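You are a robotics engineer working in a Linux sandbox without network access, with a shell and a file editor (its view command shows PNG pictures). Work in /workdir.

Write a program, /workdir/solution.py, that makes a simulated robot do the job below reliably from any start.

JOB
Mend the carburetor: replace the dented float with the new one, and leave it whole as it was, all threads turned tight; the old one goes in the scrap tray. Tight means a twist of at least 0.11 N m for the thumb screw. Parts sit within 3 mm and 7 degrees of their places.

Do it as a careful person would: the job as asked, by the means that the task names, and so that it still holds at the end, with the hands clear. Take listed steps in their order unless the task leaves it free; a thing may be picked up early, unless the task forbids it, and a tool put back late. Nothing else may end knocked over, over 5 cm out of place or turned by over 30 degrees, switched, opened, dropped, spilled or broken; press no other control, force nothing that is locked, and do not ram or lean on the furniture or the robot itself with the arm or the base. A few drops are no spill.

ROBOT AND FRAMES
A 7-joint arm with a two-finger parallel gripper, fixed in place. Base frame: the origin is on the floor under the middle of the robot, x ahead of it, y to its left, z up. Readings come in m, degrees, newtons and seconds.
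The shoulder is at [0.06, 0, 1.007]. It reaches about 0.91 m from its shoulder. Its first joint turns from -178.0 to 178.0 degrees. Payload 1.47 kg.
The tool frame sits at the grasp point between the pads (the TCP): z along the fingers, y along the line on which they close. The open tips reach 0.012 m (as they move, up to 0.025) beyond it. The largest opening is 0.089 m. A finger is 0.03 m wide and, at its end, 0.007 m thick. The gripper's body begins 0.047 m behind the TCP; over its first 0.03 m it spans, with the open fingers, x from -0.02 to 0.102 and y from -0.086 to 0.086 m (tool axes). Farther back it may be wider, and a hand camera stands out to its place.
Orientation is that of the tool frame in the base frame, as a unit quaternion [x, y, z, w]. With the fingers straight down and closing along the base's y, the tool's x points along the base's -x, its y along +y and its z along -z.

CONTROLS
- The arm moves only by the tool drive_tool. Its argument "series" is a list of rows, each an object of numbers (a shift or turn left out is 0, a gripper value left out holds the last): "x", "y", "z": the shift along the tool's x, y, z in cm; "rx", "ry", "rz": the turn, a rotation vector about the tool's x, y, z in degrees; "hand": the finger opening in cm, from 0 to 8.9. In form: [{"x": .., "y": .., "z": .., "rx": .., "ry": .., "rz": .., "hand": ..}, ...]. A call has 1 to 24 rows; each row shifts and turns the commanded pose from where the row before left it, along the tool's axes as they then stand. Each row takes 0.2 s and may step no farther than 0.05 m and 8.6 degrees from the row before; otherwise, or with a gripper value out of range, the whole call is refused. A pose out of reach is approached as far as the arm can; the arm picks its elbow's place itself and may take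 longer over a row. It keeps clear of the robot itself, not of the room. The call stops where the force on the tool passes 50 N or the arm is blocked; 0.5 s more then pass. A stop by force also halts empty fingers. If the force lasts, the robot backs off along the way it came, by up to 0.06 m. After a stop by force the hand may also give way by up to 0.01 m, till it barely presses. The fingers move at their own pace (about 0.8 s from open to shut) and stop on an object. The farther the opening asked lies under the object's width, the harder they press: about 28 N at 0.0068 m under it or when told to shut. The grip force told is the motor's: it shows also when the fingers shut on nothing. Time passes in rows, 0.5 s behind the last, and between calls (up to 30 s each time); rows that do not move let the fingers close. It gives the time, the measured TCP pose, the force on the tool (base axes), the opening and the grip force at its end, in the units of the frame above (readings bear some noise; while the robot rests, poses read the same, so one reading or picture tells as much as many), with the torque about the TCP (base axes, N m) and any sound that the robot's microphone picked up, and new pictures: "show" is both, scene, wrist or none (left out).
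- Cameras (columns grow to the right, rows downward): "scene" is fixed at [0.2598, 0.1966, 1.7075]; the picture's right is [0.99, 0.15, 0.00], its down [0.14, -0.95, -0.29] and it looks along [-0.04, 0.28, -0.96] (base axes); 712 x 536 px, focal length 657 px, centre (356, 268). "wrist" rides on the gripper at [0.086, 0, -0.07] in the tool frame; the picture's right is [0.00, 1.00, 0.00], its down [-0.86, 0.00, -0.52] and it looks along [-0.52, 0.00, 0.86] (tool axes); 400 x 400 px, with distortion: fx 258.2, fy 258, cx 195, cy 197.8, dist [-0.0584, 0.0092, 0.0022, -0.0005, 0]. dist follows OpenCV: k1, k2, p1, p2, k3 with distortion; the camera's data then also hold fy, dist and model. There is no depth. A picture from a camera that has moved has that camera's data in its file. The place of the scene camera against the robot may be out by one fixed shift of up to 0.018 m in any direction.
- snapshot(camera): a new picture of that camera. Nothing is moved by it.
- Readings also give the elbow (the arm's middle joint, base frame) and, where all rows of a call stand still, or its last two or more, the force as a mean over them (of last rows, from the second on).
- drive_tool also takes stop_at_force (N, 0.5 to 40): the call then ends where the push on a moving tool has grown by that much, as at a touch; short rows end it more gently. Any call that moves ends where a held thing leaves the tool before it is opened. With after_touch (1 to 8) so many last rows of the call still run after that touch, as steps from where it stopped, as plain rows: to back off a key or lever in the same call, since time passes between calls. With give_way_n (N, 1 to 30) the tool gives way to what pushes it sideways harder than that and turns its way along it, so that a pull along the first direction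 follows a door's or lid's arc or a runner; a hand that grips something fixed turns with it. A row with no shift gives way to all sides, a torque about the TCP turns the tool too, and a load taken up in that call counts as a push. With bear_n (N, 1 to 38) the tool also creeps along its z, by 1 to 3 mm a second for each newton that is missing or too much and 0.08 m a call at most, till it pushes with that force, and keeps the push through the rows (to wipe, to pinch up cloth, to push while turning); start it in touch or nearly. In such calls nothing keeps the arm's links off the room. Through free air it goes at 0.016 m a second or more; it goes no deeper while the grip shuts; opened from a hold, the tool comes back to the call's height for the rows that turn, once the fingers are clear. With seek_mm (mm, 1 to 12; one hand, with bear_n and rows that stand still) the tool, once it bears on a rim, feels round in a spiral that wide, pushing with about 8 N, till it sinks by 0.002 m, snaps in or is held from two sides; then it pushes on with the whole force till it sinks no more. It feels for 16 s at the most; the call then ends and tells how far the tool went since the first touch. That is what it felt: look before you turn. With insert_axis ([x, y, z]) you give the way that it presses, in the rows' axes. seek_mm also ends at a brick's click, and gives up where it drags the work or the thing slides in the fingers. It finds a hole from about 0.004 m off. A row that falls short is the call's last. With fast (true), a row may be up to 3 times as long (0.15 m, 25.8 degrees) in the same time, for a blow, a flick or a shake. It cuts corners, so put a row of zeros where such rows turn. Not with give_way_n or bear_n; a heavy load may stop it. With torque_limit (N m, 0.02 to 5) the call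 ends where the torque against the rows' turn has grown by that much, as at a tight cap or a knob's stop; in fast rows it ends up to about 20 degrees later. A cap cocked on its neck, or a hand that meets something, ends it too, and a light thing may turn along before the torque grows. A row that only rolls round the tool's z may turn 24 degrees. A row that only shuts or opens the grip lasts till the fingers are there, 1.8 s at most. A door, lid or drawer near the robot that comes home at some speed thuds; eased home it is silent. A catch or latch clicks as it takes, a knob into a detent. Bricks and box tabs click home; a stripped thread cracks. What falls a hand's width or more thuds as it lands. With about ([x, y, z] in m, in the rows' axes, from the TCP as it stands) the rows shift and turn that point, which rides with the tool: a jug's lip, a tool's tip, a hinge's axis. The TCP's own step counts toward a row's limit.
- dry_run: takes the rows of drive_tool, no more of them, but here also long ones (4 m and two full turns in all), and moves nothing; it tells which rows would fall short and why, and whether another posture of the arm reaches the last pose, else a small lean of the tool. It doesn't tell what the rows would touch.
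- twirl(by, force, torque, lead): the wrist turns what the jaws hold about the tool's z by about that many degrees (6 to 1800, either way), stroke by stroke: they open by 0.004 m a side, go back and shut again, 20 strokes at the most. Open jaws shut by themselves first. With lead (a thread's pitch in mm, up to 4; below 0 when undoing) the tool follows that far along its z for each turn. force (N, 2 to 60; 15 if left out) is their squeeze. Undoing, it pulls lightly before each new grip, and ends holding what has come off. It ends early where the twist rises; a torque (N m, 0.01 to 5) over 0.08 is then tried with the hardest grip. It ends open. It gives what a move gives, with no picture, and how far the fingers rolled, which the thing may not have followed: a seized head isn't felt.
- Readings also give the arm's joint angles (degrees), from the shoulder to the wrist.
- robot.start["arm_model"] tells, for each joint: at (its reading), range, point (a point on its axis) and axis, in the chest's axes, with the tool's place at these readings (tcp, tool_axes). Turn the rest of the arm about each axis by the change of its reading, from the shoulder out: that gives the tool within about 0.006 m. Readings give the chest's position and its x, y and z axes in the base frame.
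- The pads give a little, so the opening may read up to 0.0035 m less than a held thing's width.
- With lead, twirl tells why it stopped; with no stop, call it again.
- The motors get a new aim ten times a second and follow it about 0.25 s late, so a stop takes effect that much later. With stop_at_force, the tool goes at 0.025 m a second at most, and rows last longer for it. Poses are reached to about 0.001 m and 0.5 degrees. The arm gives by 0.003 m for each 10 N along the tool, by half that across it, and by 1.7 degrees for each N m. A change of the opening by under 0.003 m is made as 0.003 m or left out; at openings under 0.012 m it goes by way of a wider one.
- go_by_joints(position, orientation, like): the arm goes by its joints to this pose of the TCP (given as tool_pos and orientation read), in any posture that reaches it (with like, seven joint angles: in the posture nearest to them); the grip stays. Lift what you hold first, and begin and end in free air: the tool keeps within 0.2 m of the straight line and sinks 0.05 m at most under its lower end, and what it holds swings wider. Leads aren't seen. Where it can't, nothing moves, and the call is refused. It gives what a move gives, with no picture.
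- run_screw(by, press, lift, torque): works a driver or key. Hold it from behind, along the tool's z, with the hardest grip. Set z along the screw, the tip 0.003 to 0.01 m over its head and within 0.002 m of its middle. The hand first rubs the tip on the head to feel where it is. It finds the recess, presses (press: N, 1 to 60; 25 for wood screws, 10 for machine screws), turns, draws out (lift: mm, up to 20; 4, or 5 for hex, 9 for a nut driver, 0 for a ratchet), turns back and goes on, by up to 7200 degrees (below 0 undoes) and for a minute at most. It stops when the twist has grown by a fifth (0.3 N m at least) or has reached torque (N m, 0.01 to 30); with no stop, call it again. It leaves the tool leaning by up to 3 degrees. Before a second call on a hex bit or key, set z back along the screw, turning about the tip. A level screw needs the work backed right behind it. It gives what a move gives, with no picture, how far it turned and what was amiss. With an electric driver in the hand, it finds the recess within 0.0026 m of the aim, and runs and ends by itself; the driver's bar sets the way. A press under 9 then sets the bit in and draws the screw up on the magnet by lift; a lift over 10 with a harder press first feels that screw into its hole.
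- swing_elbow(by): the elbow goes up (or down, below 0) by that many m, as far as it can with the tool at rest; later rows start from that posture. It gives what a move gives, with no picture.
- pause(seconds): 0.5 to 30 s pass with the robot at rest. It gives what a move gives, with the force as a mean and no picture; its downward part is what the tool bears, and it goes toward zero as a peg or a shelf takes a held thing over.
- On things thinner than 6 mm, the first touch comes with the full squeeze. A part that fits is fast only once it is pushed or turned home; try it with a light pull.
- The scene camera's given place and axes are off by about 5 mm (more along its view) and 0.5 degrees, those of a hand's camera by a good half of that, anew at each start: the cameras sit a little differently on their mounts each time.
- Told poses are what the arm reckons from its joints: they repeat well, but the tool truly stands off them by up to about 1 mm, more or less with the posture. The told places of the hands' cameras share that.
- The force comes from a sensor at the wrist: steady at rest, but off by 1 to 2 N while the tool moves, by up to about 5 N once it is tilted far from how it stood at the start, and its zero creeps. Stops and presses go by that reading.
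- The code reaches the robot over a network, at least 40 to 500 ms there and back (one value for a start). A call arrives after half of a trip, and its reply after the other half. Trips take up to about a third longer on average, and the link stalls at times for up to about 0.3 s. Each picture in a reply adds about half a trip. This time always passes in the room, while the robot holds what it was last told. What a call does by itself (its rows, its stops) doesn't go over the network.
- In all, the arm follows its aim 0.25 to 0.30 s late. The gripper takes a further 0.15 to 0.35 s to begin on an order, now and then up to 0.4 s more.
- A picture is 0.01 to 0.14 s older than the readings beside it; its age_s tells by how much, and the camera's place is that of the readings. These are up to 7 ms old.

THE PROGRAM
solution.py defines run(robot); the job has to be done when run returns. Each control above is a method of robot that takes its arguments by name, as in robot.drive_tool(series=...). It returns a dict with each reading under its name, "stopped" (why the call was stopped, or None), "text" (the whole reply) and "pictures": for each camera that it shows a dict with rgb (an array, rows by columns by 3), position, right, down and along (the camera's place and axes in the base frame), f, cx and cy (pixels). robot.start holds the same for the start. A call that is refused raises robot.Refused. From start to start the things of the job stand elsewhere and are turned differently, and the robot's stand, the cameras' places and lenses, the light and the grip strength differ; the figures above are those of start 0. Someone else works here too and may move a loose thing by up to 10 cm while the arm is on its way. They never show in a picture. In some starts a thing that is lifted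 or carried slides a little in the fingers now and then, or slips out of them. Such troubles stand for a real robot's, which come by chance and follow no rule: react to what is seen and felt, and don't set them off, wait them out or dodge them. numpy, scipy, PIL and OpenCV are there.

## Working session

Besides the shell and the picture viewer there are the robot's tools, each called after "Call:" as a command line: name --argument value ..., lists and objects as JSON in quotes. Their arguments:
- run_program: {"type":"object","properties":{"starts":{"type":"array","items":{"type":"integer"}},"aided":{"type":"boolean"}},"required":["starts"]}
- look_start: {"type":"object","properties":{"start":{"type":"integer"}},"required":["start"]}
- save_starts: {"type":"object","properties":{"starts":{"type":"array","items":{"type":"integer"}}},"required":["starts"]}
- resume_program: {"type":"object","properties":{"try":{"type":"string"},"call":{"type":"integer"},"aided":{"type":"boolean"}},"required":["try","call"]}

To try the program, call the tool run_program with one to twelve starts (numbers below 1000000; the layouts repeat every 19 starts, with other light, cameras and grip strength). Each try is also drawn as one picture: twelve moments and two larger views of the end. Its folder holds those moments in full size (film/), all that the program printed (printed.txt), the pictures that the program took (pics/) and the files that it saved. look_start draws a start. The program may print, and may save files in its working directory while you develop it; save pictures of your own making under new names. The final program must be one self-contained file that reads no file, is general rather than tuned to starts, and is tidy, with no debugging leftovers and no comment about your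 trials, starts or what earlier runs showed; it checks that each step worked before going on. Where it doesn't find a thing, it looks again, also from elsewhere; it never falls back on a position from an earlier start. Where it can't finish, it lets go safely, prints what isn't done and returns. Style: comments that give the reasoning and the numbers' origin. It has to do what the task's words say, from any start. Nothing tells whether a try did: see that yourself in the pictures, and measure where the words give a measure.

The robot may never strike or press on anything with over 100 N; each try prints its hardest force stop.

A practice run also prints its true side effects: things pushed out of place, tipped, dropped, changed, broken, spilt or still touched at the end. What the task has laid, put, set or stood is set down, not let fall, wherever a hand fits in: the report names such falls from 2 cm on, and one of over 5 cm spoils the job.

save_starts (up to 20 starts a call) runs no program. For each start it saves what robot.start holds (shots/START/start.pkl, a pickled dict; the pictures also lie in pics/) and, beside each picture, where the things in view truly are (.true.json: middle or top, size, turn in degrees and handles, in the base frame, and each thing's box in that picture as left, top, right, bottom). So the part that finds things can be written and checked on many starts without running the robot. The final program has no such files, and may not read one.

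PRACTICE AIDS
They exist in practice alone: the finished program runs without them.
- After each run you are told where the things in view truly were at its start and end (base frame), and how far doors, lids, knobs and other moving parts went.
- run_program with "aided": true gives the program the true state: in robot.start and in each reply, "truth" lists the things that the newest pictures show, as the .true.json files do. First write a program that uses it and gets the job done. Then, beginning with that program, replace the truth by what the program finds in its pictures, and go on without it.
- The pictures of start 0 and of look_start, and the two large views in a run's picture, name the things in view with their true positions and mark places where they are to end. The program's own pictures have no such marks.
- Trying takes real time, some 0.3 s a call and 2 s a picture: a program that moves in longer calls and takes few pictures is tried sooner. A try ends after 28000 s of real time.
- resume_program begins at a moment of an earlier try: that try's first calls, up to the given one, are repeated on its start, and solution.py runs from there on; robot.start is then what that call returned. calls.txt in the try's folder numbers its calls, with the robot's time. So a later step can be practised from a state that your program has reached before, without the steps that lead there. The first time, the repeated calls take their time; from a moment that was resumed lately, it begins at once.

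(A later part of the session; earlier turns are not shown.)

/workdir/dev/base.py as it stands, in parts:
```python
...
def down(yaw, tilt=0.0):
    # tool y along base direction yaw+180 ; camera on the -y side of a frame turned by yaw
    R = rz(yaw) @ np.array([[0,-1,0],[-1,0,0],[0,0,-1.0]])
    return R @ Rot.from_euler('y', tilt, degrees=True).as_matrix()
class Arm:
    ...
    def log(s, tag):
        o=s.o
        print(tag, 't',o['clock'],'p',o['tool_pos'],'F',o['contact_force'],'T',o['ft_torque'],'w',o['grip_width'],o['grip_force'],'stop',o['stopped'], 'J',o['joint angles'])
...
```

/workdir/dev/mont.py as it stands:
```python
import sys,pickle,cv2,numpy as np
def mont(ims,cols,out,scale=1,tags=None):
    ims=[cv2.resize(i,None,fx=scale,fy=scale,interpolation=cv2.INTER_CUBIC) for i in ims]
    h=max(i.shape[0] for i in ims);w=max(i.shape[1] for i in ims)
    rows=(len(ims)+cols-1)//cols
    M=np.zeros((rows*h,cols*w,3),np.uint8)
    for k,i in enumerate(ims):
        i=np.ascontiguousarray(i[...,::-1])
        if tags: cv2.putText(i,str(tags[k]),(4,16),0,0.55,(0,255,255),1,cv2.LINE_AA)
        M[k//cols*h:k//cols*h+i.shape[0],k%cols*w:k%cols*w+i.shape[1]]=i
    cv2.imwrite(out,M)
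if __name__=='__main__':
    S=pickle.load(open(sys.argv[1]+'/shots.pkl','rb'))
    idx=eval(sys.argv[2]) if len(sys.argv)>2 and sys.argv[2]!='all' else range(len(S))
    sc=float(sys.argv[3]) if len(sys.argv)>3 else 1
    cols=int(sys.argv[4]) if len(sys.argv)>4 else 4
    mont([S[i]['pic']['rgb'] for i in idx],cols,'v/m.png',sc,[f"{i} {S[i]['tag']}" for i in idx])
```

View /workdir/v/m.png

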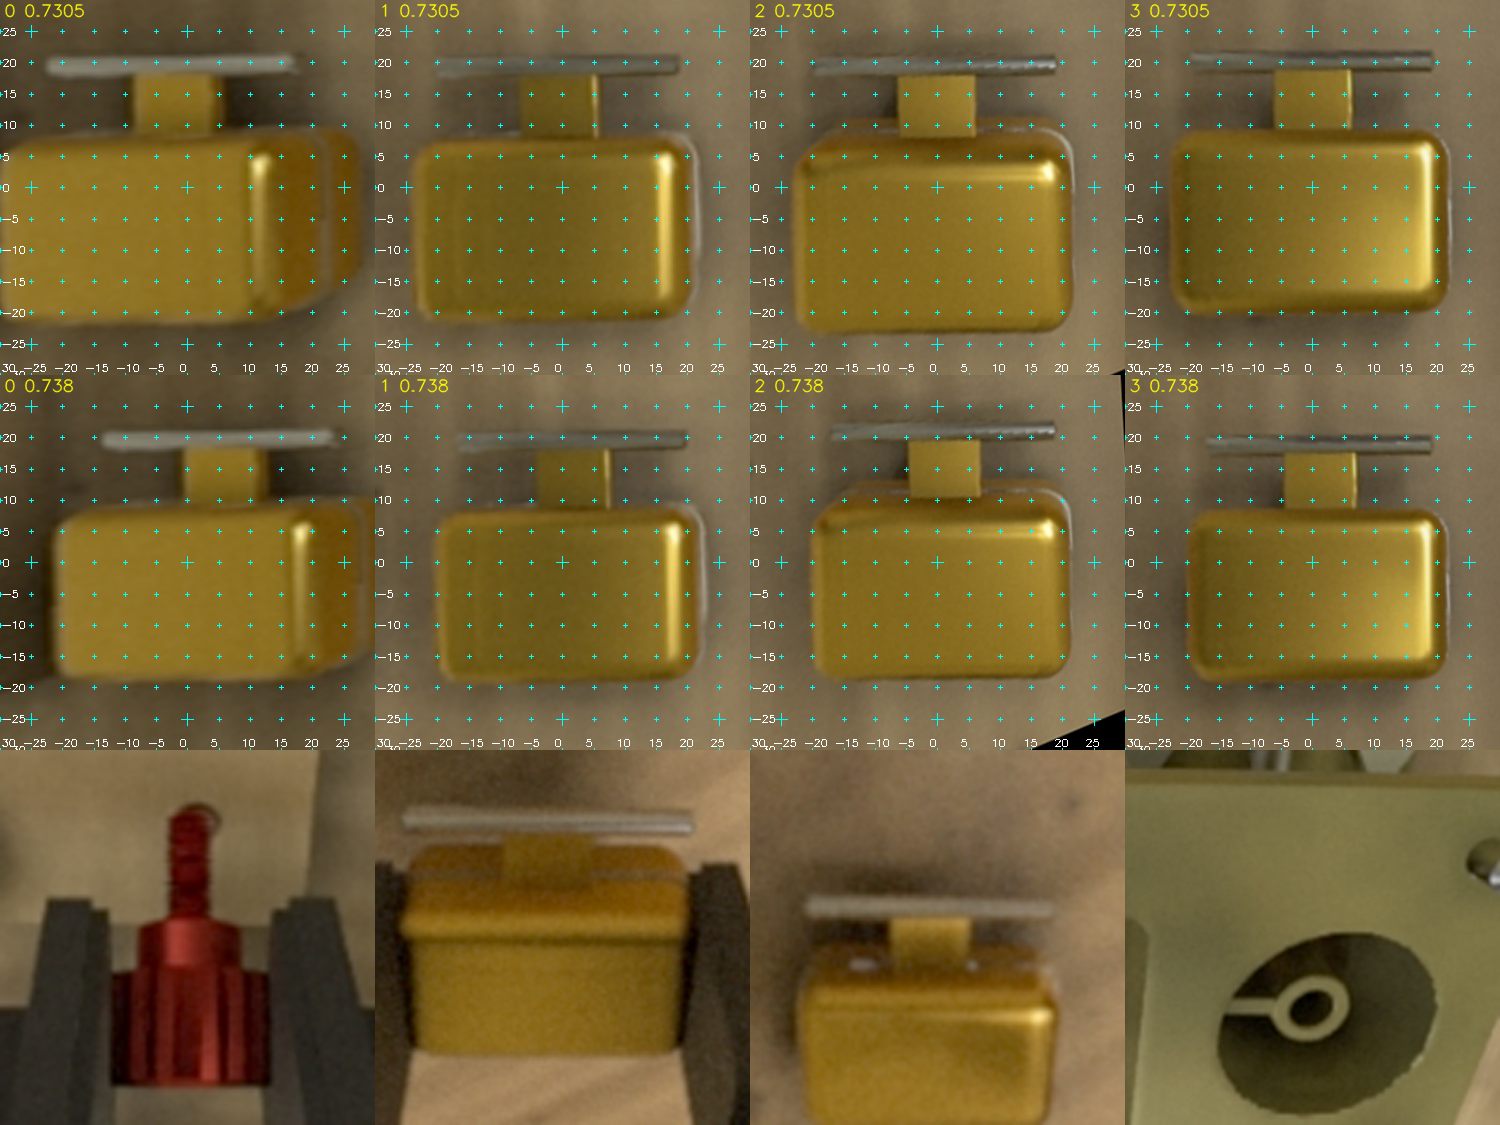

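```bash
cd /workdir; mkdir -p src; cat > src/10_geometry.py <<'EOF'
import itertools
from collections import namedtuple
from functools import cached_property

import cv2
import numpy as np
from scipy.optimize import least_squares
from scipy.spatial import ConvexHull
from scipy.spatial.transform import Rotation

MM = 0.001
UP = np.array([0.0, 0.0, 1.0])


class Trouble(Exception):
    """A step did not work; the caller looks again and tries anew."""


class Dropped(Trouble):
    """The part is no longer between the fingers."""


# --------------------------------------------------------------------------
# Poses (4 x 4 matrices, metres and degrees)
# --------------------------------------------------------------------------

def pose(x=0.0, y=0.0, z=0.0, yaw=0.0, pitch=0.0, roll=0.0):
    return frame(Rotation.from_euler("ZYX", [yaw, pitch, roll], degrees=True).as_matrix(), [x, y, z])


def frame(axes, origin):
    T = np.eye(4)
    T[:3, :3], T[:3, 3] = axes, origin
    return T


def inverse(T):
    return frame(T[:3, :3].T, -T[:3, :3].T @ T[:3, 3])


def place(T, points):
    return np.asarray(points, float) @ T[:3, :3].T + T[:3, 3]


def shifted(T, by):
    return frame(T[:3, :3], T[:3, 3] + by)


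def at_height(T, z):
    return shifted(T, (z - T[2, 3]) * UP)


def turn_matrix(rotation_vector):
    return Rotation.from_rotvec(rotation_vector).as_matrix()


def turn_vector(axes):
    return Rotation.from_matrix(axes).as_rotvec()


def wrap(angle):
    return (angle + 180.0) % 360.0 - 180.0


def bearing(v):
    return np.degrees(np.arctan2(v[1], v[0]))


def lean(T):
    """Angle between a part's z and the vertical."""
    return np.degrees(np.arccos(np.clip(T[2, 2], -1.0, 1.0)))


def apart(A, B):
    """Distance and angle between two poses."""
    return np.linalg.norm(A[:3, 3] - B[:3, 3]), np.degrees(np.linalg.norm(turn_vector(A[:3, :3].T @ B[:3, :3])))


def between(A, B, share):
    return frame(A[:3, :3] @ turn_matrix(share * turn_vector(A[:3, :3].T @ B[:3, :3])),
                 A[:3, 3] + share * (B[:3, 3] - A[:3, 3]))


def hand_down(position, side, tilt=0.0):
    """Fingers down, the camera towards the bearing `side`. A tilt of 31 degrees makes it look straight down."""
    return pose(*position, yaw=side, roll=180.0) @ pose(pitch=tilt)


EOF
cat > src/20_parts.py <<'EOF'
# --------------------------------------------------------------------------
# Shapes. Sizes are in mm, measured on the parts in rectified pictures and by touch.
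# --------------------------------------------------------------------------

def outline(half_x, half_y, radius, z, x=0.0, y=0.0, steps=6):
    """Corners of a rounded rectangle (or a circle), anticlockwise."""
    corners = []
    for k, (sx, sy) in enumerate([(1, 1), (-1, 1), (-1, -1), (1, -1)]):
        a = np.radians(90 * k + np.linspace(1, 89, steps))
        corners.append(np.c_[x + sx * (half_x - radius) + radius * np.cos(a),
                             y + sy * (half_y - radius) + radius * np.sin(a), np.full(steps, z)])
    return np.vstack(corners) * MM


def circle(radius, z, x=0.0, y=0.0):
    return outline(radius, radius, radius, z, x, y)


def prism(half_x, half_y, radius, z0, z1, x=0.0, y=0.0, bevel=0.0):
    """An upright prism with rounded corners; `bevel` rounds its upper and lower edges."""
    rings = []
    for a in np.radians([0, 30, 60, 90] if bevel else [0]):
        inset, drop = bevel * (1 - np.cos(a)), bevel * (1 - np.sin(a))
        rings += [outline(half_x - inset, half_y - inset, radius - inset, z, x, y) for z in (z0 + drop, z1 - drop)]
    return np.vstack(rings)


def cylinder(radius, z0, z1, x=0.0, y=0.0):
    return prism(radius, radius, radius, z0, z1, x, y)


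def box(x0, x1, y0, y1, z0, z1):
    return np.array(list(itertools.product((x0, x1), (y0, y1), (z0, z1)))) * MM


class Solid:
    """A convex body. `cue` names the colour measure that is high inside its silhouette; without one it only hides."""

    def __init__(self, points, cue=None):
        self.points, self.cue = points, cue
        self.faces = np.unique(ConvexHull(points).equations.round(6), axis=0)

    def hides(self, eye, points, slack):
        """Which sight lines from the eye to the points run through the body, grown by `slack`."""
        normals, offsets = self.faces[:, :3], self.faces[:, 3] - slack
        start, rate = normals @ eye + offsets, (points - eye) @ normals.T
        share = -start / np.where(np.abs(rate) < 1e-9, 1e-9, rate)
        enter = np.where(rate < 0, share, 0.0).max(axis=1)
        leave = np.where(rate >= 0, share, 1.0).min(axis=1)
        return enter < np.minimum(leave, 1.0)

    def distance(self, points):
        """Distance to the farthest face plane: negative inside, never more than the true distance outside."""
        return (points @ self.faces[:, :3].T + self.faces[:, 3]).max(axis=1)


# A shape is seen by the silhouettes of its solids and by its rims (closed curves with a cue).
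Shape = namedtuple("Shape", "name solids rims")

# The carburetor's frame: origin in the middle of the body's top face, x along the two screws, y towards the barrels.
BENCH_Z = -115 * MM
SCREW_HOLES = [(50, -40), (-50, -40)]
DOWELS = [(50, 10), (-50, 48)]

BODY = Shape("carburetor body",
             [Solid(prism(59, 59, 8, -8, -0.2), "any")] + [Solid(cylinder(3, 0, 10, *d)) for d in DOWELS],
             [(np.array([(40, 0, 0), (-40, 0, 0), (-40, -16, 0), (-47.5, -16, 0), (-47.5, -32, 0), (-40, -32, 0),
                         (-40, -52, 0), (40, -52, 0), (40, -32, 0), (47.5, -32, 0), (47.5, -16, 0),
                         (40, -16, 0)]) * MM, "dark")]
             + [(circle(17.7, 0, x, 31), "dark") for x in (-20, 20)]
             + [(circle(2.8, 0, *h), "dark") for h in SCREW_HOLES])

HORN = Shape("air horn",
             [Solid(prism(60, 60, 8, 0, 6, bevel=1.5), "any"), Solid(prism(43, 24, 10, 6, 38, 0, 31), "any"),
              Solid(prism(19, 14, 5, 6, 21, 0, -24))],
             [(outline(40, 21, 7, 38, 0, 31), "any")]
             + [(circle(3.5, 6, *h), "dark") for h in SCREW_HOLES] + [(circle(3.3, 6, *d), "dark") for d in DOWELS])

# A screw's origin is the middle of its knurled head, so that it is the same in a grip whichever way it points.
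SCREW = Shape("thumb screw",
              [Solid(cylinder(10, -6.5, 6.5), "red"), Solid(cylinder(6.5, -12.5, -6.5), "red"),
               Solid(cylinder(2.4, -26.5, -12.5), "red")], [])
SCREW_HEAD = Shape("thumb screw", SCREW.solids[:1], [])

# The baffle's origin is the middle of its knob's top.
BAFFLE = Shape("baffle",
               [Solid(box(-46.5, 46.5, -7, 7, -21, -16), "pale"), Solid(box(-11, 11, -7, 7, -16, 0), "pale")], [])


def float_shape(name, cue):
    """A float's origin is the middle of its body; its hinge pin lies towards +y, above the middle."""
    return Shape(name, [Solid(prism(21, 14, 5, -10, 10, bevel=3.5), cue), Solid(box(-6, 6, 14, 24.5, 2, 4), cue),
                        Solid(cylinder(1.5, -18.5, 18.5, 3, 25.7)[:, ::-1], "pale")], [])


NEW_FLOAT = float_shape("new float", "brass")
OLD_FLOAT = float_shape("dented float", "brown")

# Block and tray have their origins on the bench.
BLOCK_HOLES = [(22, 0), (-22, 0)]
BLOCK = Shape("screw block", [Solid(prism(40, 20, 4, 0, 17.8))],
              [(outline(40, 20, 4, 18), "light")] + [(circle(3.2, 18, *h), "dark") for h in BLOCK_HOLES])
TRAY = Shape("scrap tray", [Solid(prism(65, 50, 10, 0, 28), "yellow")], [])


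def fingertip_reach(opening):
    """How far the tips stand beyond the TCP: the fingers swing on an arc (touched on a bench)."""
    return np.interp(opening, np.array([0, 15, 28, 40, 55, 70, 89]) * MM,
                     np.array([24.3, 25.2, 25.0, 24.2, 22.2, 18.6, 12.3]) * MM)


def hand_boxes(opening):
    """The hand in the tool frame: tips, fingers and links of both sides, then palm, wrist and camera."""
    tip, gap = fingertip_reach(opening) / MM, opening / MM / 2
    side = [box(-15, 15, gap, gap + 7, tip - 8, tip), box(-15, 15, gap, gap + 14, tip - 36, tip - 8),
            box(-17, 17, gap, gap + 30, tip - 50, tip - 36), box(-19, 19, gap, gap + 42, -95, tip - 50)]
    return side + [b * [1, -1, 1] for b in side] + [
        box(-22, 22, -55, 55, -80, -47), box(-42, 42, -55, 55, -260, -80), box(42, 104, -24, 24, -125, -47)]


EOF
cat > src/30_vision.py <<'EOF'
# --------------------------------------------------------------------------
# Pictures
# --------------------------------------------------------------------------

# Colour measures on channels divided by the bench's colour, which cancels lamp and colour cast. Each is scaled
# so that it steps by about 1 from the bench to the material that it stands for.
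CUES = {
    "red": lambda r, g, b: 2.3 * (r - g) / (r + g + 0.3),
    "yellow": lambda r, g, b: 2.5 * (g - b) / (g + b + 0.3),
    # Polished brass is yellow, but white where it mirrors the lamp.
    "brass": lambda r, g, b: np.clip(np.maximum(3.3 * (g - b) / (g + b + 0.3), 1.8 * (g + r - b - 1.5)), -0.2, 1.0),
    "brown": lambda r, g, b: np.clip(1.6 * (1.0 - g), -0.2, 1.0) * np.clip(1 + 5 * (r - g) / (r + g + 0.1), 0, 1),
    "pale": lambda r, g, b: np.clip(2.0 * (b - r), -0.2, 1.2),
    "olive": lambda r, g, b: 18.0 * (g - r) / (r + g + 0.3),
    "dark": lambda r, g, b: -2.0 * np.sqrt(g),
    "light": lambda r, g, b: 3.0 * g,
}


def camera_pose(picture):
    u, _, vt = np.linalg.svd(np.column_stack([picture["right"], picture["down"], picture["along"]]))
    return frame(u @ vt, picture["position"])


def bench_colour(pictures):
    """The bench is the commonest warm colour: brighter than the shadows, with red > green > blue."""
    rgb = np.vstack([cv2.blur(p["rgb"], (5, 5))[::4, ::4].reshape(-1, 3) for p in pictures]).astype(float) + 1
    chroma = np.log(rgb[:, :2] / rgb[:, 1:])
    warm = (chroma[:, 0] > 0.12) & (chroma[:, 0] < 0.5) & (chroma[:, 1] > 0.2) & (chroma[:, 1] < 0.8)
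    warm &= rgb[:, 1] > 30
    return np.median(rgb[warm] if warm.sum() > 100 else rgb, axis=0)


class View:
    """A picture with its camera's pose and, for the hand's camera, the tool's pose and the fingers that hide things."""

    def __init__(self, picture, wood, camera, tool=None, opening=0.0):
        self.rgb, self.wood, self.camera, self.tool, self.opening = picture["rgb"], wood, camera, tool, opening
        self.focal = np.array([picture["f"], picture.get("fy", picture["f"])])
        self.centre = np.array([picture["cx"], picture["cy"]])
        self.distortion = np.array(picture.get("dist", np.zeros(5)), float)
        self.eye = camera[:3, 3]
        self.cues = {}

    @cached_property
    def channels(self):
        return cv2.GaussianBlur(self.rgb.astype(np.float32), (0, 0), 0.7) / self.wood.astype(np.float32)

    @cached_property
    def fingers(self):
        if self.tool is None:
            return []
        return [Solid(place(self.tool, b)) for b in hand_boxes(self.opening)[:8]]

    def cue(self, name):
        if name not in self.cues:
            r, g, b = cv2.split(self.channels)
            self.cues[name] = (np.dstack([2.5 * np.sqrt(g), 0.7 * CUES["olive"](r, g, b), CUES["yellow"](r, g, b)])
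                               if name == "any" else CUES[name](r, g, b))
        return self.cues[name]

    def project(self, points):
        local = (points - self.eye) @ self.camera[:3, :3]
        depth = np.maximum(local[..., 2], 0.005)
        x, y = np.clip(local[..., 0] / depth, -1.5, 1.5), np.clip(local[..., 1] / depth, -1.5, 1.5)
        k1, k2, p1, p2, k3 = self.distortion
        r2 = x * x + y * y
        gain = 1 + r2 * (k1 + r2 * (k2 + r2 * k3))
        return np.stack([x * gain + 2 * p1 * x * y + p2 * (r2 + 2 * x * x),
                         y * gain + p1 * (r2 + 2 * y * y) + 2 * p2 * x * y], -1) * self.focal + self.centre

    def local_rays(self, pixels):
        matrix = np.array([[self.focal[0], 0, self.centre[0]], [0, self.focal[1], self.centre[1]], [0, 0, 1]])
        flat = cv2.undistortPoints(np.asarray(pixels, float).reshape(-1, 1, 2), matrix, self.distortion)
        return np.c_[flat.reshape(-1, 2), np.ones(len(flat))]

    def on_level(self, pixels, z):
        rays = self.local_rays(pixels) @ self.camera[:3, :3].T
        return self.eye + rays * ((z - self.eye[2]) / np.minimum(rays[:, 2], -1e-3))[:, None]

    def shows(self, points, blockers=()):
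        """Which points lie in the picture, clear of its border, of the fingers and of other things."""
        height, width = self.rgb.shape[:2]
        uv = self.project(points)
        # The palm covers the lowest twentieth of the hand camera's picture.
        low = height - 4 if self.tool is None else 0.93 * height
        good = (uv[:, 0] > 3) & (uv[:, 0] < width - 4) & (uv[:, 1] > 3) & (uv[:, 1] < low)
        for solid in itertools.chain(self.fingers, blockers):
            good &= ~solid.hides(self.eye, points, 1.0 * MM)
        return good

    def read(self, image, uv):
        uv = uv.astype(np.float32)
        return cv2.remap(image, uv[..., 0], uv[..., 1], cv2.INTER_LINEAR, borderMode=cv2.BORDER_REPLICATE)

    def blobs(self, cue, level=0.5):
        """Middle pixel and pixel count of each patch of a cue."""
        mask = cv2.morphologyEx((cv2.GaussianBlur(self.cue(cue), (0, 0), 1.0) > level).astype(np.uint8),
                                cv2.MORPH_OPEN, np.ones((3, 3)))
        _, _, stats, middles = cv2.connectedComponentsWithStats(mask)
        return list(zip(middles[1:], stats[1:, cv2.CC_STAT_AREA]))

    def pixel_size(self, point):
        return max((point - self.eye) @ self.camera[:3, 2], 0.01) / self.focal[0]


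# --------------------------------------------------------------------------
# Fitting a shape to the edges in pictures
# --------------------------------------------------------------------------

# `support` is the share of the shape's visible edges that the pictures confirm, `seen` the share that is visible,
# `by_cue` the support for each cue alone.
Fit = namedtuple("Fit", "pose support seen by_cue")

# How far a fit may move a pose: along three axes (m), then about them (rad).
LYING = np.array([0.02, 0.02, 1e-5, 1e-4, 1e-4, 0.5])
LOOSE = np.array([0.02, 0.02, 0.01, 0.3, 0.3, 0.5])
# Between flat pads a part can only shift in their plane and turn about the closing line (tool axes).
PINCHED = np.array([0.004, 0.0005, 0.005, 0.003, 0.15, 0.003])


def along_curve(points, pixels):
    """Points every 3 pixels along a closed curve, with the unit normals on its right side in the picture."""
    step = np.roll(pixels, -1, axis=0) - pixels
    length = np.linalg.norm(step, axis=1) + 1e-9
    end = np.cumsum(length)
    count = int(np.clip(end[-1] / 3, 12, 160))
    at = (np.arange(count) + 0.5) * end[-1] / count
    k = np.searchsorted(end, at)
    share = 1 - (end[k] - at) / length[k]
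    samples = points[k] + share[:, None] * (np.roll(points, -1, axis=0)[k] - points[k])
    area = np.sum(pixels[:, 0] * step[:, 1] - pixels[:, 1] * step[:, 0])
    return samples, np.sign(area) * np.c_[step[k, 1], -step[k, 0]] / length[k, None]


def visible_edges(shape, T, view, blockers):
    """For each cue, the visible edge points and their outward normals; also the count before the fingers hid any."""
    curves, eye = [], place(inverse(T), view.eye)
    for solid in shape.solids:
        if solid.cue:
            points = place(T, solid.points)
            pixels = view.project(points)
            hull = cv2.convexHull(pixels.astype(np.float32), returnPoints=False).ravel()
            if len(hull) > 2:
                curves.append((*along_curve(points[hull], pixels[hull]), solid.cue, solid))
    for rim, cue in shape.rims:
        if eye[2] > rim[0, 2]:
            curves.append((*along_curve(place(T, rim), view.project(place(T, rim))), cue, None))
    edges, total = [], 0
    for points, normals, cue, owner in curves:
        local, keep = place(inverse(T), points), np.ones(len(points), bool)
        for solid in shape.solids:
            if owner is None:
                keep &= ~solid.hides(eye, local, -0.5 * MM)
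            elif solid is not owner:
                # Against a body of the same colour a silhouette shows no edge, so the sight line is prolonged.
                behind = solid.cue == cue or solid.cue is None
                keep &= ~solid.hides(eye, eye + 2 * (local - eye) if behind else local, 0.3 * MM)
        total += keep.sum()
        keep &= view.shows(points, blockers)
        if keep.any():
            edges.append((points[keep], normals[keep], cue))
    return edges, total


def find_edges(view, cue, pixels, normals, reach):
    """Offset along each normal to the best edge nearby, and whether it is strong enough to count."""
    steps = np.arange(-reach - 1, reach + 1.01, 0.5)
    profile = view.read(view.cue(cue), pixels[:, None] + steps[None, :, None] * normals[:, None])
    fall = profile[:, :-4] - profile[:, 4:]
    fall = np.linalg.norm(fall, axis=2) if cue == "any" else fall
    steps = steps[2:-2]
    peak = (fall[:, 1:-1] >= fall[:, :-2]) & (fall[:, 1:-1] >= fall[:, 2:])
    # Past a clear step more contrast says little, so nearness decides among strong edges.
    merit = peak * np.sqrt(np.clip(fall[:, 1:-1], 0, 1)) * np.exp(-0.5 * (steps[1:-1] / reach) ** 2)
    k, rows = merit.argmax(axis=1) + 1, np.arange(len(pixels))
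    before, top, after = fall[rows, k - 1], fall[rows, k], fall[rows, k + 1]
    fine = 0.25 * (after - before) / np.maximum(2 * top - before - after, 1e-6)
    return steps[k] + np.clip(fine, -0.25, 0.25), (top > 0.15) & peak[rows, k - 1]


def fit(shape, T, views, freedom=LYING, axes=np.eye(3), reaches=(8, 6, 4, 3, 2.5), blockers=()):
    """Moves the pose T until the shape's edges lie on the pictures' edges, seeking ever fewer pixels away."""
    moved = np.zeros(6)
    for reach in (*reaches, None):
        rows, offsets, strong, cues, total = [], [], [], [], 0
        for view in views:
            edges, count = visible_edges(shape, T, view, blockers)
            total += count
            for points, normals, cue in edges:
                pixels = view.project(points)
                offset, good = find_edges(view, cue, pixels, normals, reach or 2.5)
                slope = np.stack([((view.project(points + 1e-5 * a) - pixels) * normals).sum(axis=1) / 1e-5
                                  for a in np.eye(3)], axis=1)
                rows.append(np.c_[slope @ axes, np.cross(points - T[:3, 3], slope) @ axes])
                offsets.append(offset)
                strong.append(good)
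                cues += [cue] * len(points)
        if not rows:
            return Fit(T, 0.0, 0.0, {})
        rows, offsets, strong, cues = np.vstack(rows), np.concatenate(offsets), np.concatenate(strong), np.array(cues)
        if reach is None:
            met = strong & (np.abs(offsets) < 1.2)
            return Fit(T, met.mean(), len(met) / total, {cue: met[cues == cue].mean() for cue in set(cues)})
        # Robust least squares, in units of the freedom, which also pulls gently back to the first guess.
        rows, step = rows * freedom, np.zeros(6)
        for scale in reach * np.array([1.0, 0.5, 0.3, 0.2]):
            weight = strong / (1 + ((offsets - rows @ step) / scale) ** 2)
            step = np.linalg.solve((rows.T * weight) @ rows + 2 * np.eye(6), rows.T @ (weight * offsets) - 2 * moved)
        moved += step
        step *= freedom
        T = frame(turn_matrix(axes @ step[3:]) @ T[:3, :3], T[:3, 3] + axes @ step[:3])


def calibrate(views):
    """The correction to the hand camera's told pose that makes matching spots in the views meet in space.

    Returns it with the number of matches that bear it out and the heights of their spots."""
    sift = cv2.SIFT_create(contrastThreshold=0.01)
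    spots = []
    for view in views:
        grey = cv2.cvtColor(view.rgb, cv2.COLOR_RGB2GRAY)
        # The fingers travel with the camera; they fill the picture's lower corners.
        mask = np.full(grey.shape, 255, np.uint8)
        height, width = grey.shape
        mask[int(0.55 * height):, :int(0.3 * width)] = mask[int(0.55 * height):, int(0.7 * width):] = 0
        keys, words = sift.detectAndCompute(grey, mask)
        if len(keys) > 10:
            # SIFT doubles the picture first and so tells places a quarter pixel too far right and down.
            spots.append((view, view.local_rays(np.array([k.pt for k in keys]) - 0.25), words))
    pairs = [(a.camera, b.camera, rays_a[best.queryIdx], rays_b[best.trainIdx])
             for (a, rays_a, words_a), (b, rays_b, words_b) in itertools.combinations(spots, 2)
             if np.linalg.norm(a.eye - b.eye) > 0.02
             for best, second in cv2.BFMatcher().knnMatch(words_a, words_b, k=2)
             if best.distance < 0.75 * second.distance]
    if len(pairs) < 100:
        return np.eye(4), 0, np.zeros(0)

    def meet(correction, cameras_a, cameras_b, rays_a, rays_b):
        """Miss between the two sight lines in pixels, their lengths, their angle's cosine, the spot's height."""
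        lines = []
        for cameras, rays in ((cameras_a, rays_a), (cameras_b, rays_b)):
            way = np.einsum("nij,nj->ni", cameras[:, :3, :3], rays @ turn_matrix(correction[3:]).T)
            lines += [cameras[:, :3, 3] + cameras[:, :3, :3] @ correction[:3],
                      way / np.linalg.norm(way, axis=1)[:, None]]
        p, a, q, b = lines
        cos, on_a, on_b = (a * b).sum(axis=1), ((q - p) * a).sum(axis=1), ((q - p) * b).sum(axis=1)
        sin2 = np.maximum(1 - cos ** 2, 1e-9)
        s, t = (on_a - cos * on_b) / sin2, (cos * on_a - on_b) / sin2
        miss = ((q - p) * np.cross(a, b)).sum(axis=1) / np.sqrt(sin2) / np.hypot(s, t) * views[0].focal[0]
        return miss, np.minimum(s, t), np.maximum(s, t), cos, p[:, 2] + s * a[:, 2]

    columns = [np.array(c) for c in zip(*pairs)]
    correction = np.zeros(6)
    miss, near, far, cos, _ = meet(correction, *columns)
    # A camera that is off by under 1 cm misses by under 15 pixels; near-parallel lines tell nothing.
    columns = [c[(np.abs(miss) < 15) & (near > 0.05) & (far < 0.6) & (cos < 0.995)] for c in columns]
    for scale in (2.0, 0.7, 0.4):
        correction = least_squares(lambda c: meet(c, *columns)[0], correction, loss="cauchy", f_scale=scale,
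                                   x_scale=0.001).x
    miss, *_, heights = meet(correction, *columns)
    good = np.abs(miss) < 0.7
    return frame(turn_matrix(correction[3:]), correction[:3]), good.sum(), heights[good]


EOF
cat > dev/off.py <<'EOF'
import sys,glob,pickle; sys.path.insert(0,'dev')
exec(''.join(open(f).read() for f in sorted(glob.glob('src/[0-3]*.py'))))
from mont import mont
np.set_printoptions(precision=2,suppress=True,linewidth=200)
def shots(run): return pickle.load(open(f'runs/{run}/shots.pkl','rb'))
def views(S,c,wood=None):
    fix=frame(turn_matrix(c[3:6]),c[:3]); wood=bench_colour([s['pic'] for s in S]) if wood is None else wood
    mount=np.mean([inverse(frame(s['R'],s['p']))@camera_pose(s['pic']) for s in S],0); u,_,vt=np.linalg.svd(mount[:3,:3]); mount[:3,:3]=u@vt
    return [View(s['pic'],wood,camera_pose(s['pic'])@fix,camera_pose(s['pic'])@inverse(mount),s['w']) for s in S]
def desc(T,C=np.eye(4)):
    T=inverse(C)@T; return np.r_[T[:3,3]*1000,Rotation.from_matrix(T[:3,:3]).as_euler('ZYX',degrees=True)]
def draw(v,items,size=480,margin=12,whole=False):
    E=[e for sh,T in items for e in visible_edges(sh,T,v,())[0]]
    uv=np.vstack([v.project(e[0]) for e in E]) if E and not whole else np.array([[12,12],[388,388.]])
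    c=(uv.min(0)+uv.max(0))/2; h=max((uv.max(0)-uv.min(0)).max()/2+margin,20); k=size/(2*h)
    M=np.array([[k,0,size/2-k*c[0]],[0,k,size/2-k*c[1]]])
    im=cv2.warpAffine(v.rgb,M,(size,size),flags=cv2.INTER_CUBIC); im=(255*(im/255.)**.7).astype(np.uint8)
    for P,n,cue in E:
        px=v.project(P); off,good=find_edges(v,cue,px,n,2.5)
        for p,o,g in zip(px,off,good):
            q=M@[*p,1]; cv2.circle(im,(int(q[0]*4),int(q[1]*4)),5,(0,255,255) if g and abs(o)<1.2 else (255,0,255),-1,cv2.LINE_AA,2)
    return im
EOF
cat > dev/t1.py <<'EOF'
exec(open('dev/off.py').read())
c=np.load('dev/c1.npy'); C=pose(.466,-.07,.835,-90)
SS={r:shots(f'00{r}_start1') for r in (2,4,6,7,8)}; wood=bench_colour([s['pic'] for s in SS[2]])
V={r:views(S,c,wood) for r,S in SS.items()}
ims=[]
def t(tag,sh,T,vs,fr=LYING,ref=C,show=True,axes=np.eye(3)):
    f=fit(sh,T,vs,fr,axes); print(tag,desc(f.pose,ref),'%.2f %.2f'%(f.support,f.seen),{k:round(float(v),2) for k,v in f.by_cue.items()})
    if show: ims.append(draw(vs[0],[(sh,f.pose)]))
    return f
t('horn',HORN,C,[V[4][13]]);t('horn',HORN,C,[V[6][1]]);t('horn',HORN,C,[V[4][13],V[4][14],V[6][1],V[6][2]],LOOSE,show=False)
t('hornbench',HORN,pose(.395,.101,.72,-90),[V[6][8]])
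t('body',BODY,C,[V[7][7]]);t('body',BODY,C,[V[8][8]],show=False);t('body',BODY,C,V[8][5:],LOOSE,show=False)
t('baffle',BAFFLE,C@pose(0,-.024,.0155),[V[6][11]]);t('baffle',BAFFLE,C@pose(0,-.024,.0155),V[6][9:16],LOOSE,show=False)
t('bafflebench',BAFFLE,pose(.385,-.24,.741,-90),[V[7][4]]);
F=pose(.496,-.225,.73,178)@pose(0,-.006,0)
t('float',NEW_FLOAT,F,[V[2][5]],ref=F);t('float',NEW_FLOAT,F,[V[2][5],V[2][6],V[4][3],V[4][11]],LOOSE,ref=F,show=False)
t('old',OLD_FLOAT,C@pose(0,-.033,-.019),[V[7][6]]);t('old',OLD_FLOAT,C@pose(0,-.033,-.019),V[7][6:9],LOOSE,show=False)
v=V[4][1]; t('screwheld',SCREW,v.tool@pose(0,0,.018,roll=180),[v],PINCHED,ref=v.tool,axes=v.tool[:3,:3])
t('screw',SCREW_HEAD,C@pose(.05,-.04,.0185),[V[2][7]])
t('block',BLOCK,C@pose(.17,.094,-.115),[V[2][6]])
t('tray',TRAY,C@pose(-.192,.097,-.115),[V[2][0]])
mont(ims,4,'v/m.png',1)
EOF
python3 dev/t1.py
```

```text
horn [ 0.5   0.41 -0.    0.07  0.   -0.  ] 0.61 1.00 {np.str_('any'): 0.58, np.str_('dark'): 0.85}
horn [ 0.08 -0.01 -0.    0.25 -0.    0.  ] 0.60 0.94 {np.str_('any'): 0.6, np.str_('dark'): 0.5}
horn [ 0.05 -0.16 -0.67  0.5  -1.43 -0.93] 0.64 0.95 {np.str_('any'): 0.65, np.str_('dark'): 0.53}
hornbench [-170.8   -70.58 -115.      0.44   -0.      0.  ] 0.57 0.97 {np.str_('any'): 0.56, np.str_('dark'): 0.65}
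body [ 0.85 -0.19 -0.   -0.04  0.    0.  ] 0.68 0.76 {np.str_('any'): 0.8, np.str_('dark'): 0.65}
body [ 0.37 -0.05  0.   -0.02 -0.    0.  ] 0.78 0.92 {np.str_('any'): 0.74, np.str_('dark'): 0.79}
body [ 0.64 -0.27 -0.3   0.06 -0.2   0.17] 0.75 0.73 {np.str_('any'): 0.63, np.str_('dark'): 0.79}
baffle [  0.62 -23.44  15.5   -0.23   0.    -0.  ] 0.53 1.00 {np.str_('pale'): 0.53}
baffle [  0.75 -24.36  14.4   -0.06  -0.18  -0.28] 0.84 0.96 {np.str_('pale'): 0.84}
bafflebench [170.99 -80.55 -94.    -0.43  -0.    -0.  ] 0.53 1.00 {np.str_('pale'): 0.53}
float [ 0.95  0.18 -0.    1.28 -0.   -0.  ] 0.75 1.00 {np.str_('pale'): 0.93, np.str_('brass'): 0.69}
float [ 0.04  0.19 -1.1   0.94  1.03 -4.65] 0.71 1.00 {np.str_('pale'): 0.5, np.str_('brass'): 0.8}
old [  0.78 -33.89 -19.     0.36   0.    -0.  ] 0.49 1.00 {np.str_('pale'): 0.2, np.str_('brown'): 0.65}
old [  1.15 -33.86 -17.56   0.22  -7.05  -1.79] 0.35 1.00 {np.str_('pale'): 0.24, np.str_('brown'): 0.41}
screwheld [  -4.01   -0.43   22.72   -0.      0.95 -179.99] 0.91 0.61 {np.str_('red'): 0.91}
screw [ 50.9  -39.81  18.5  -15.43  -0.     0.  ] 0.56 1.00 {np.str_('red'): 0.56}
block [ 170.58   93.74 -115.     -0.12   -0.     -0.  ] 1.00 1.00 {np.str_('light'): 1.0, np.str_('dark'): 1.0}
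tray [-193.83  100.78 -115.      0.19    0.     -0.  ] 0.58 1.00 {np.str_('yellow'): 0.58}
```

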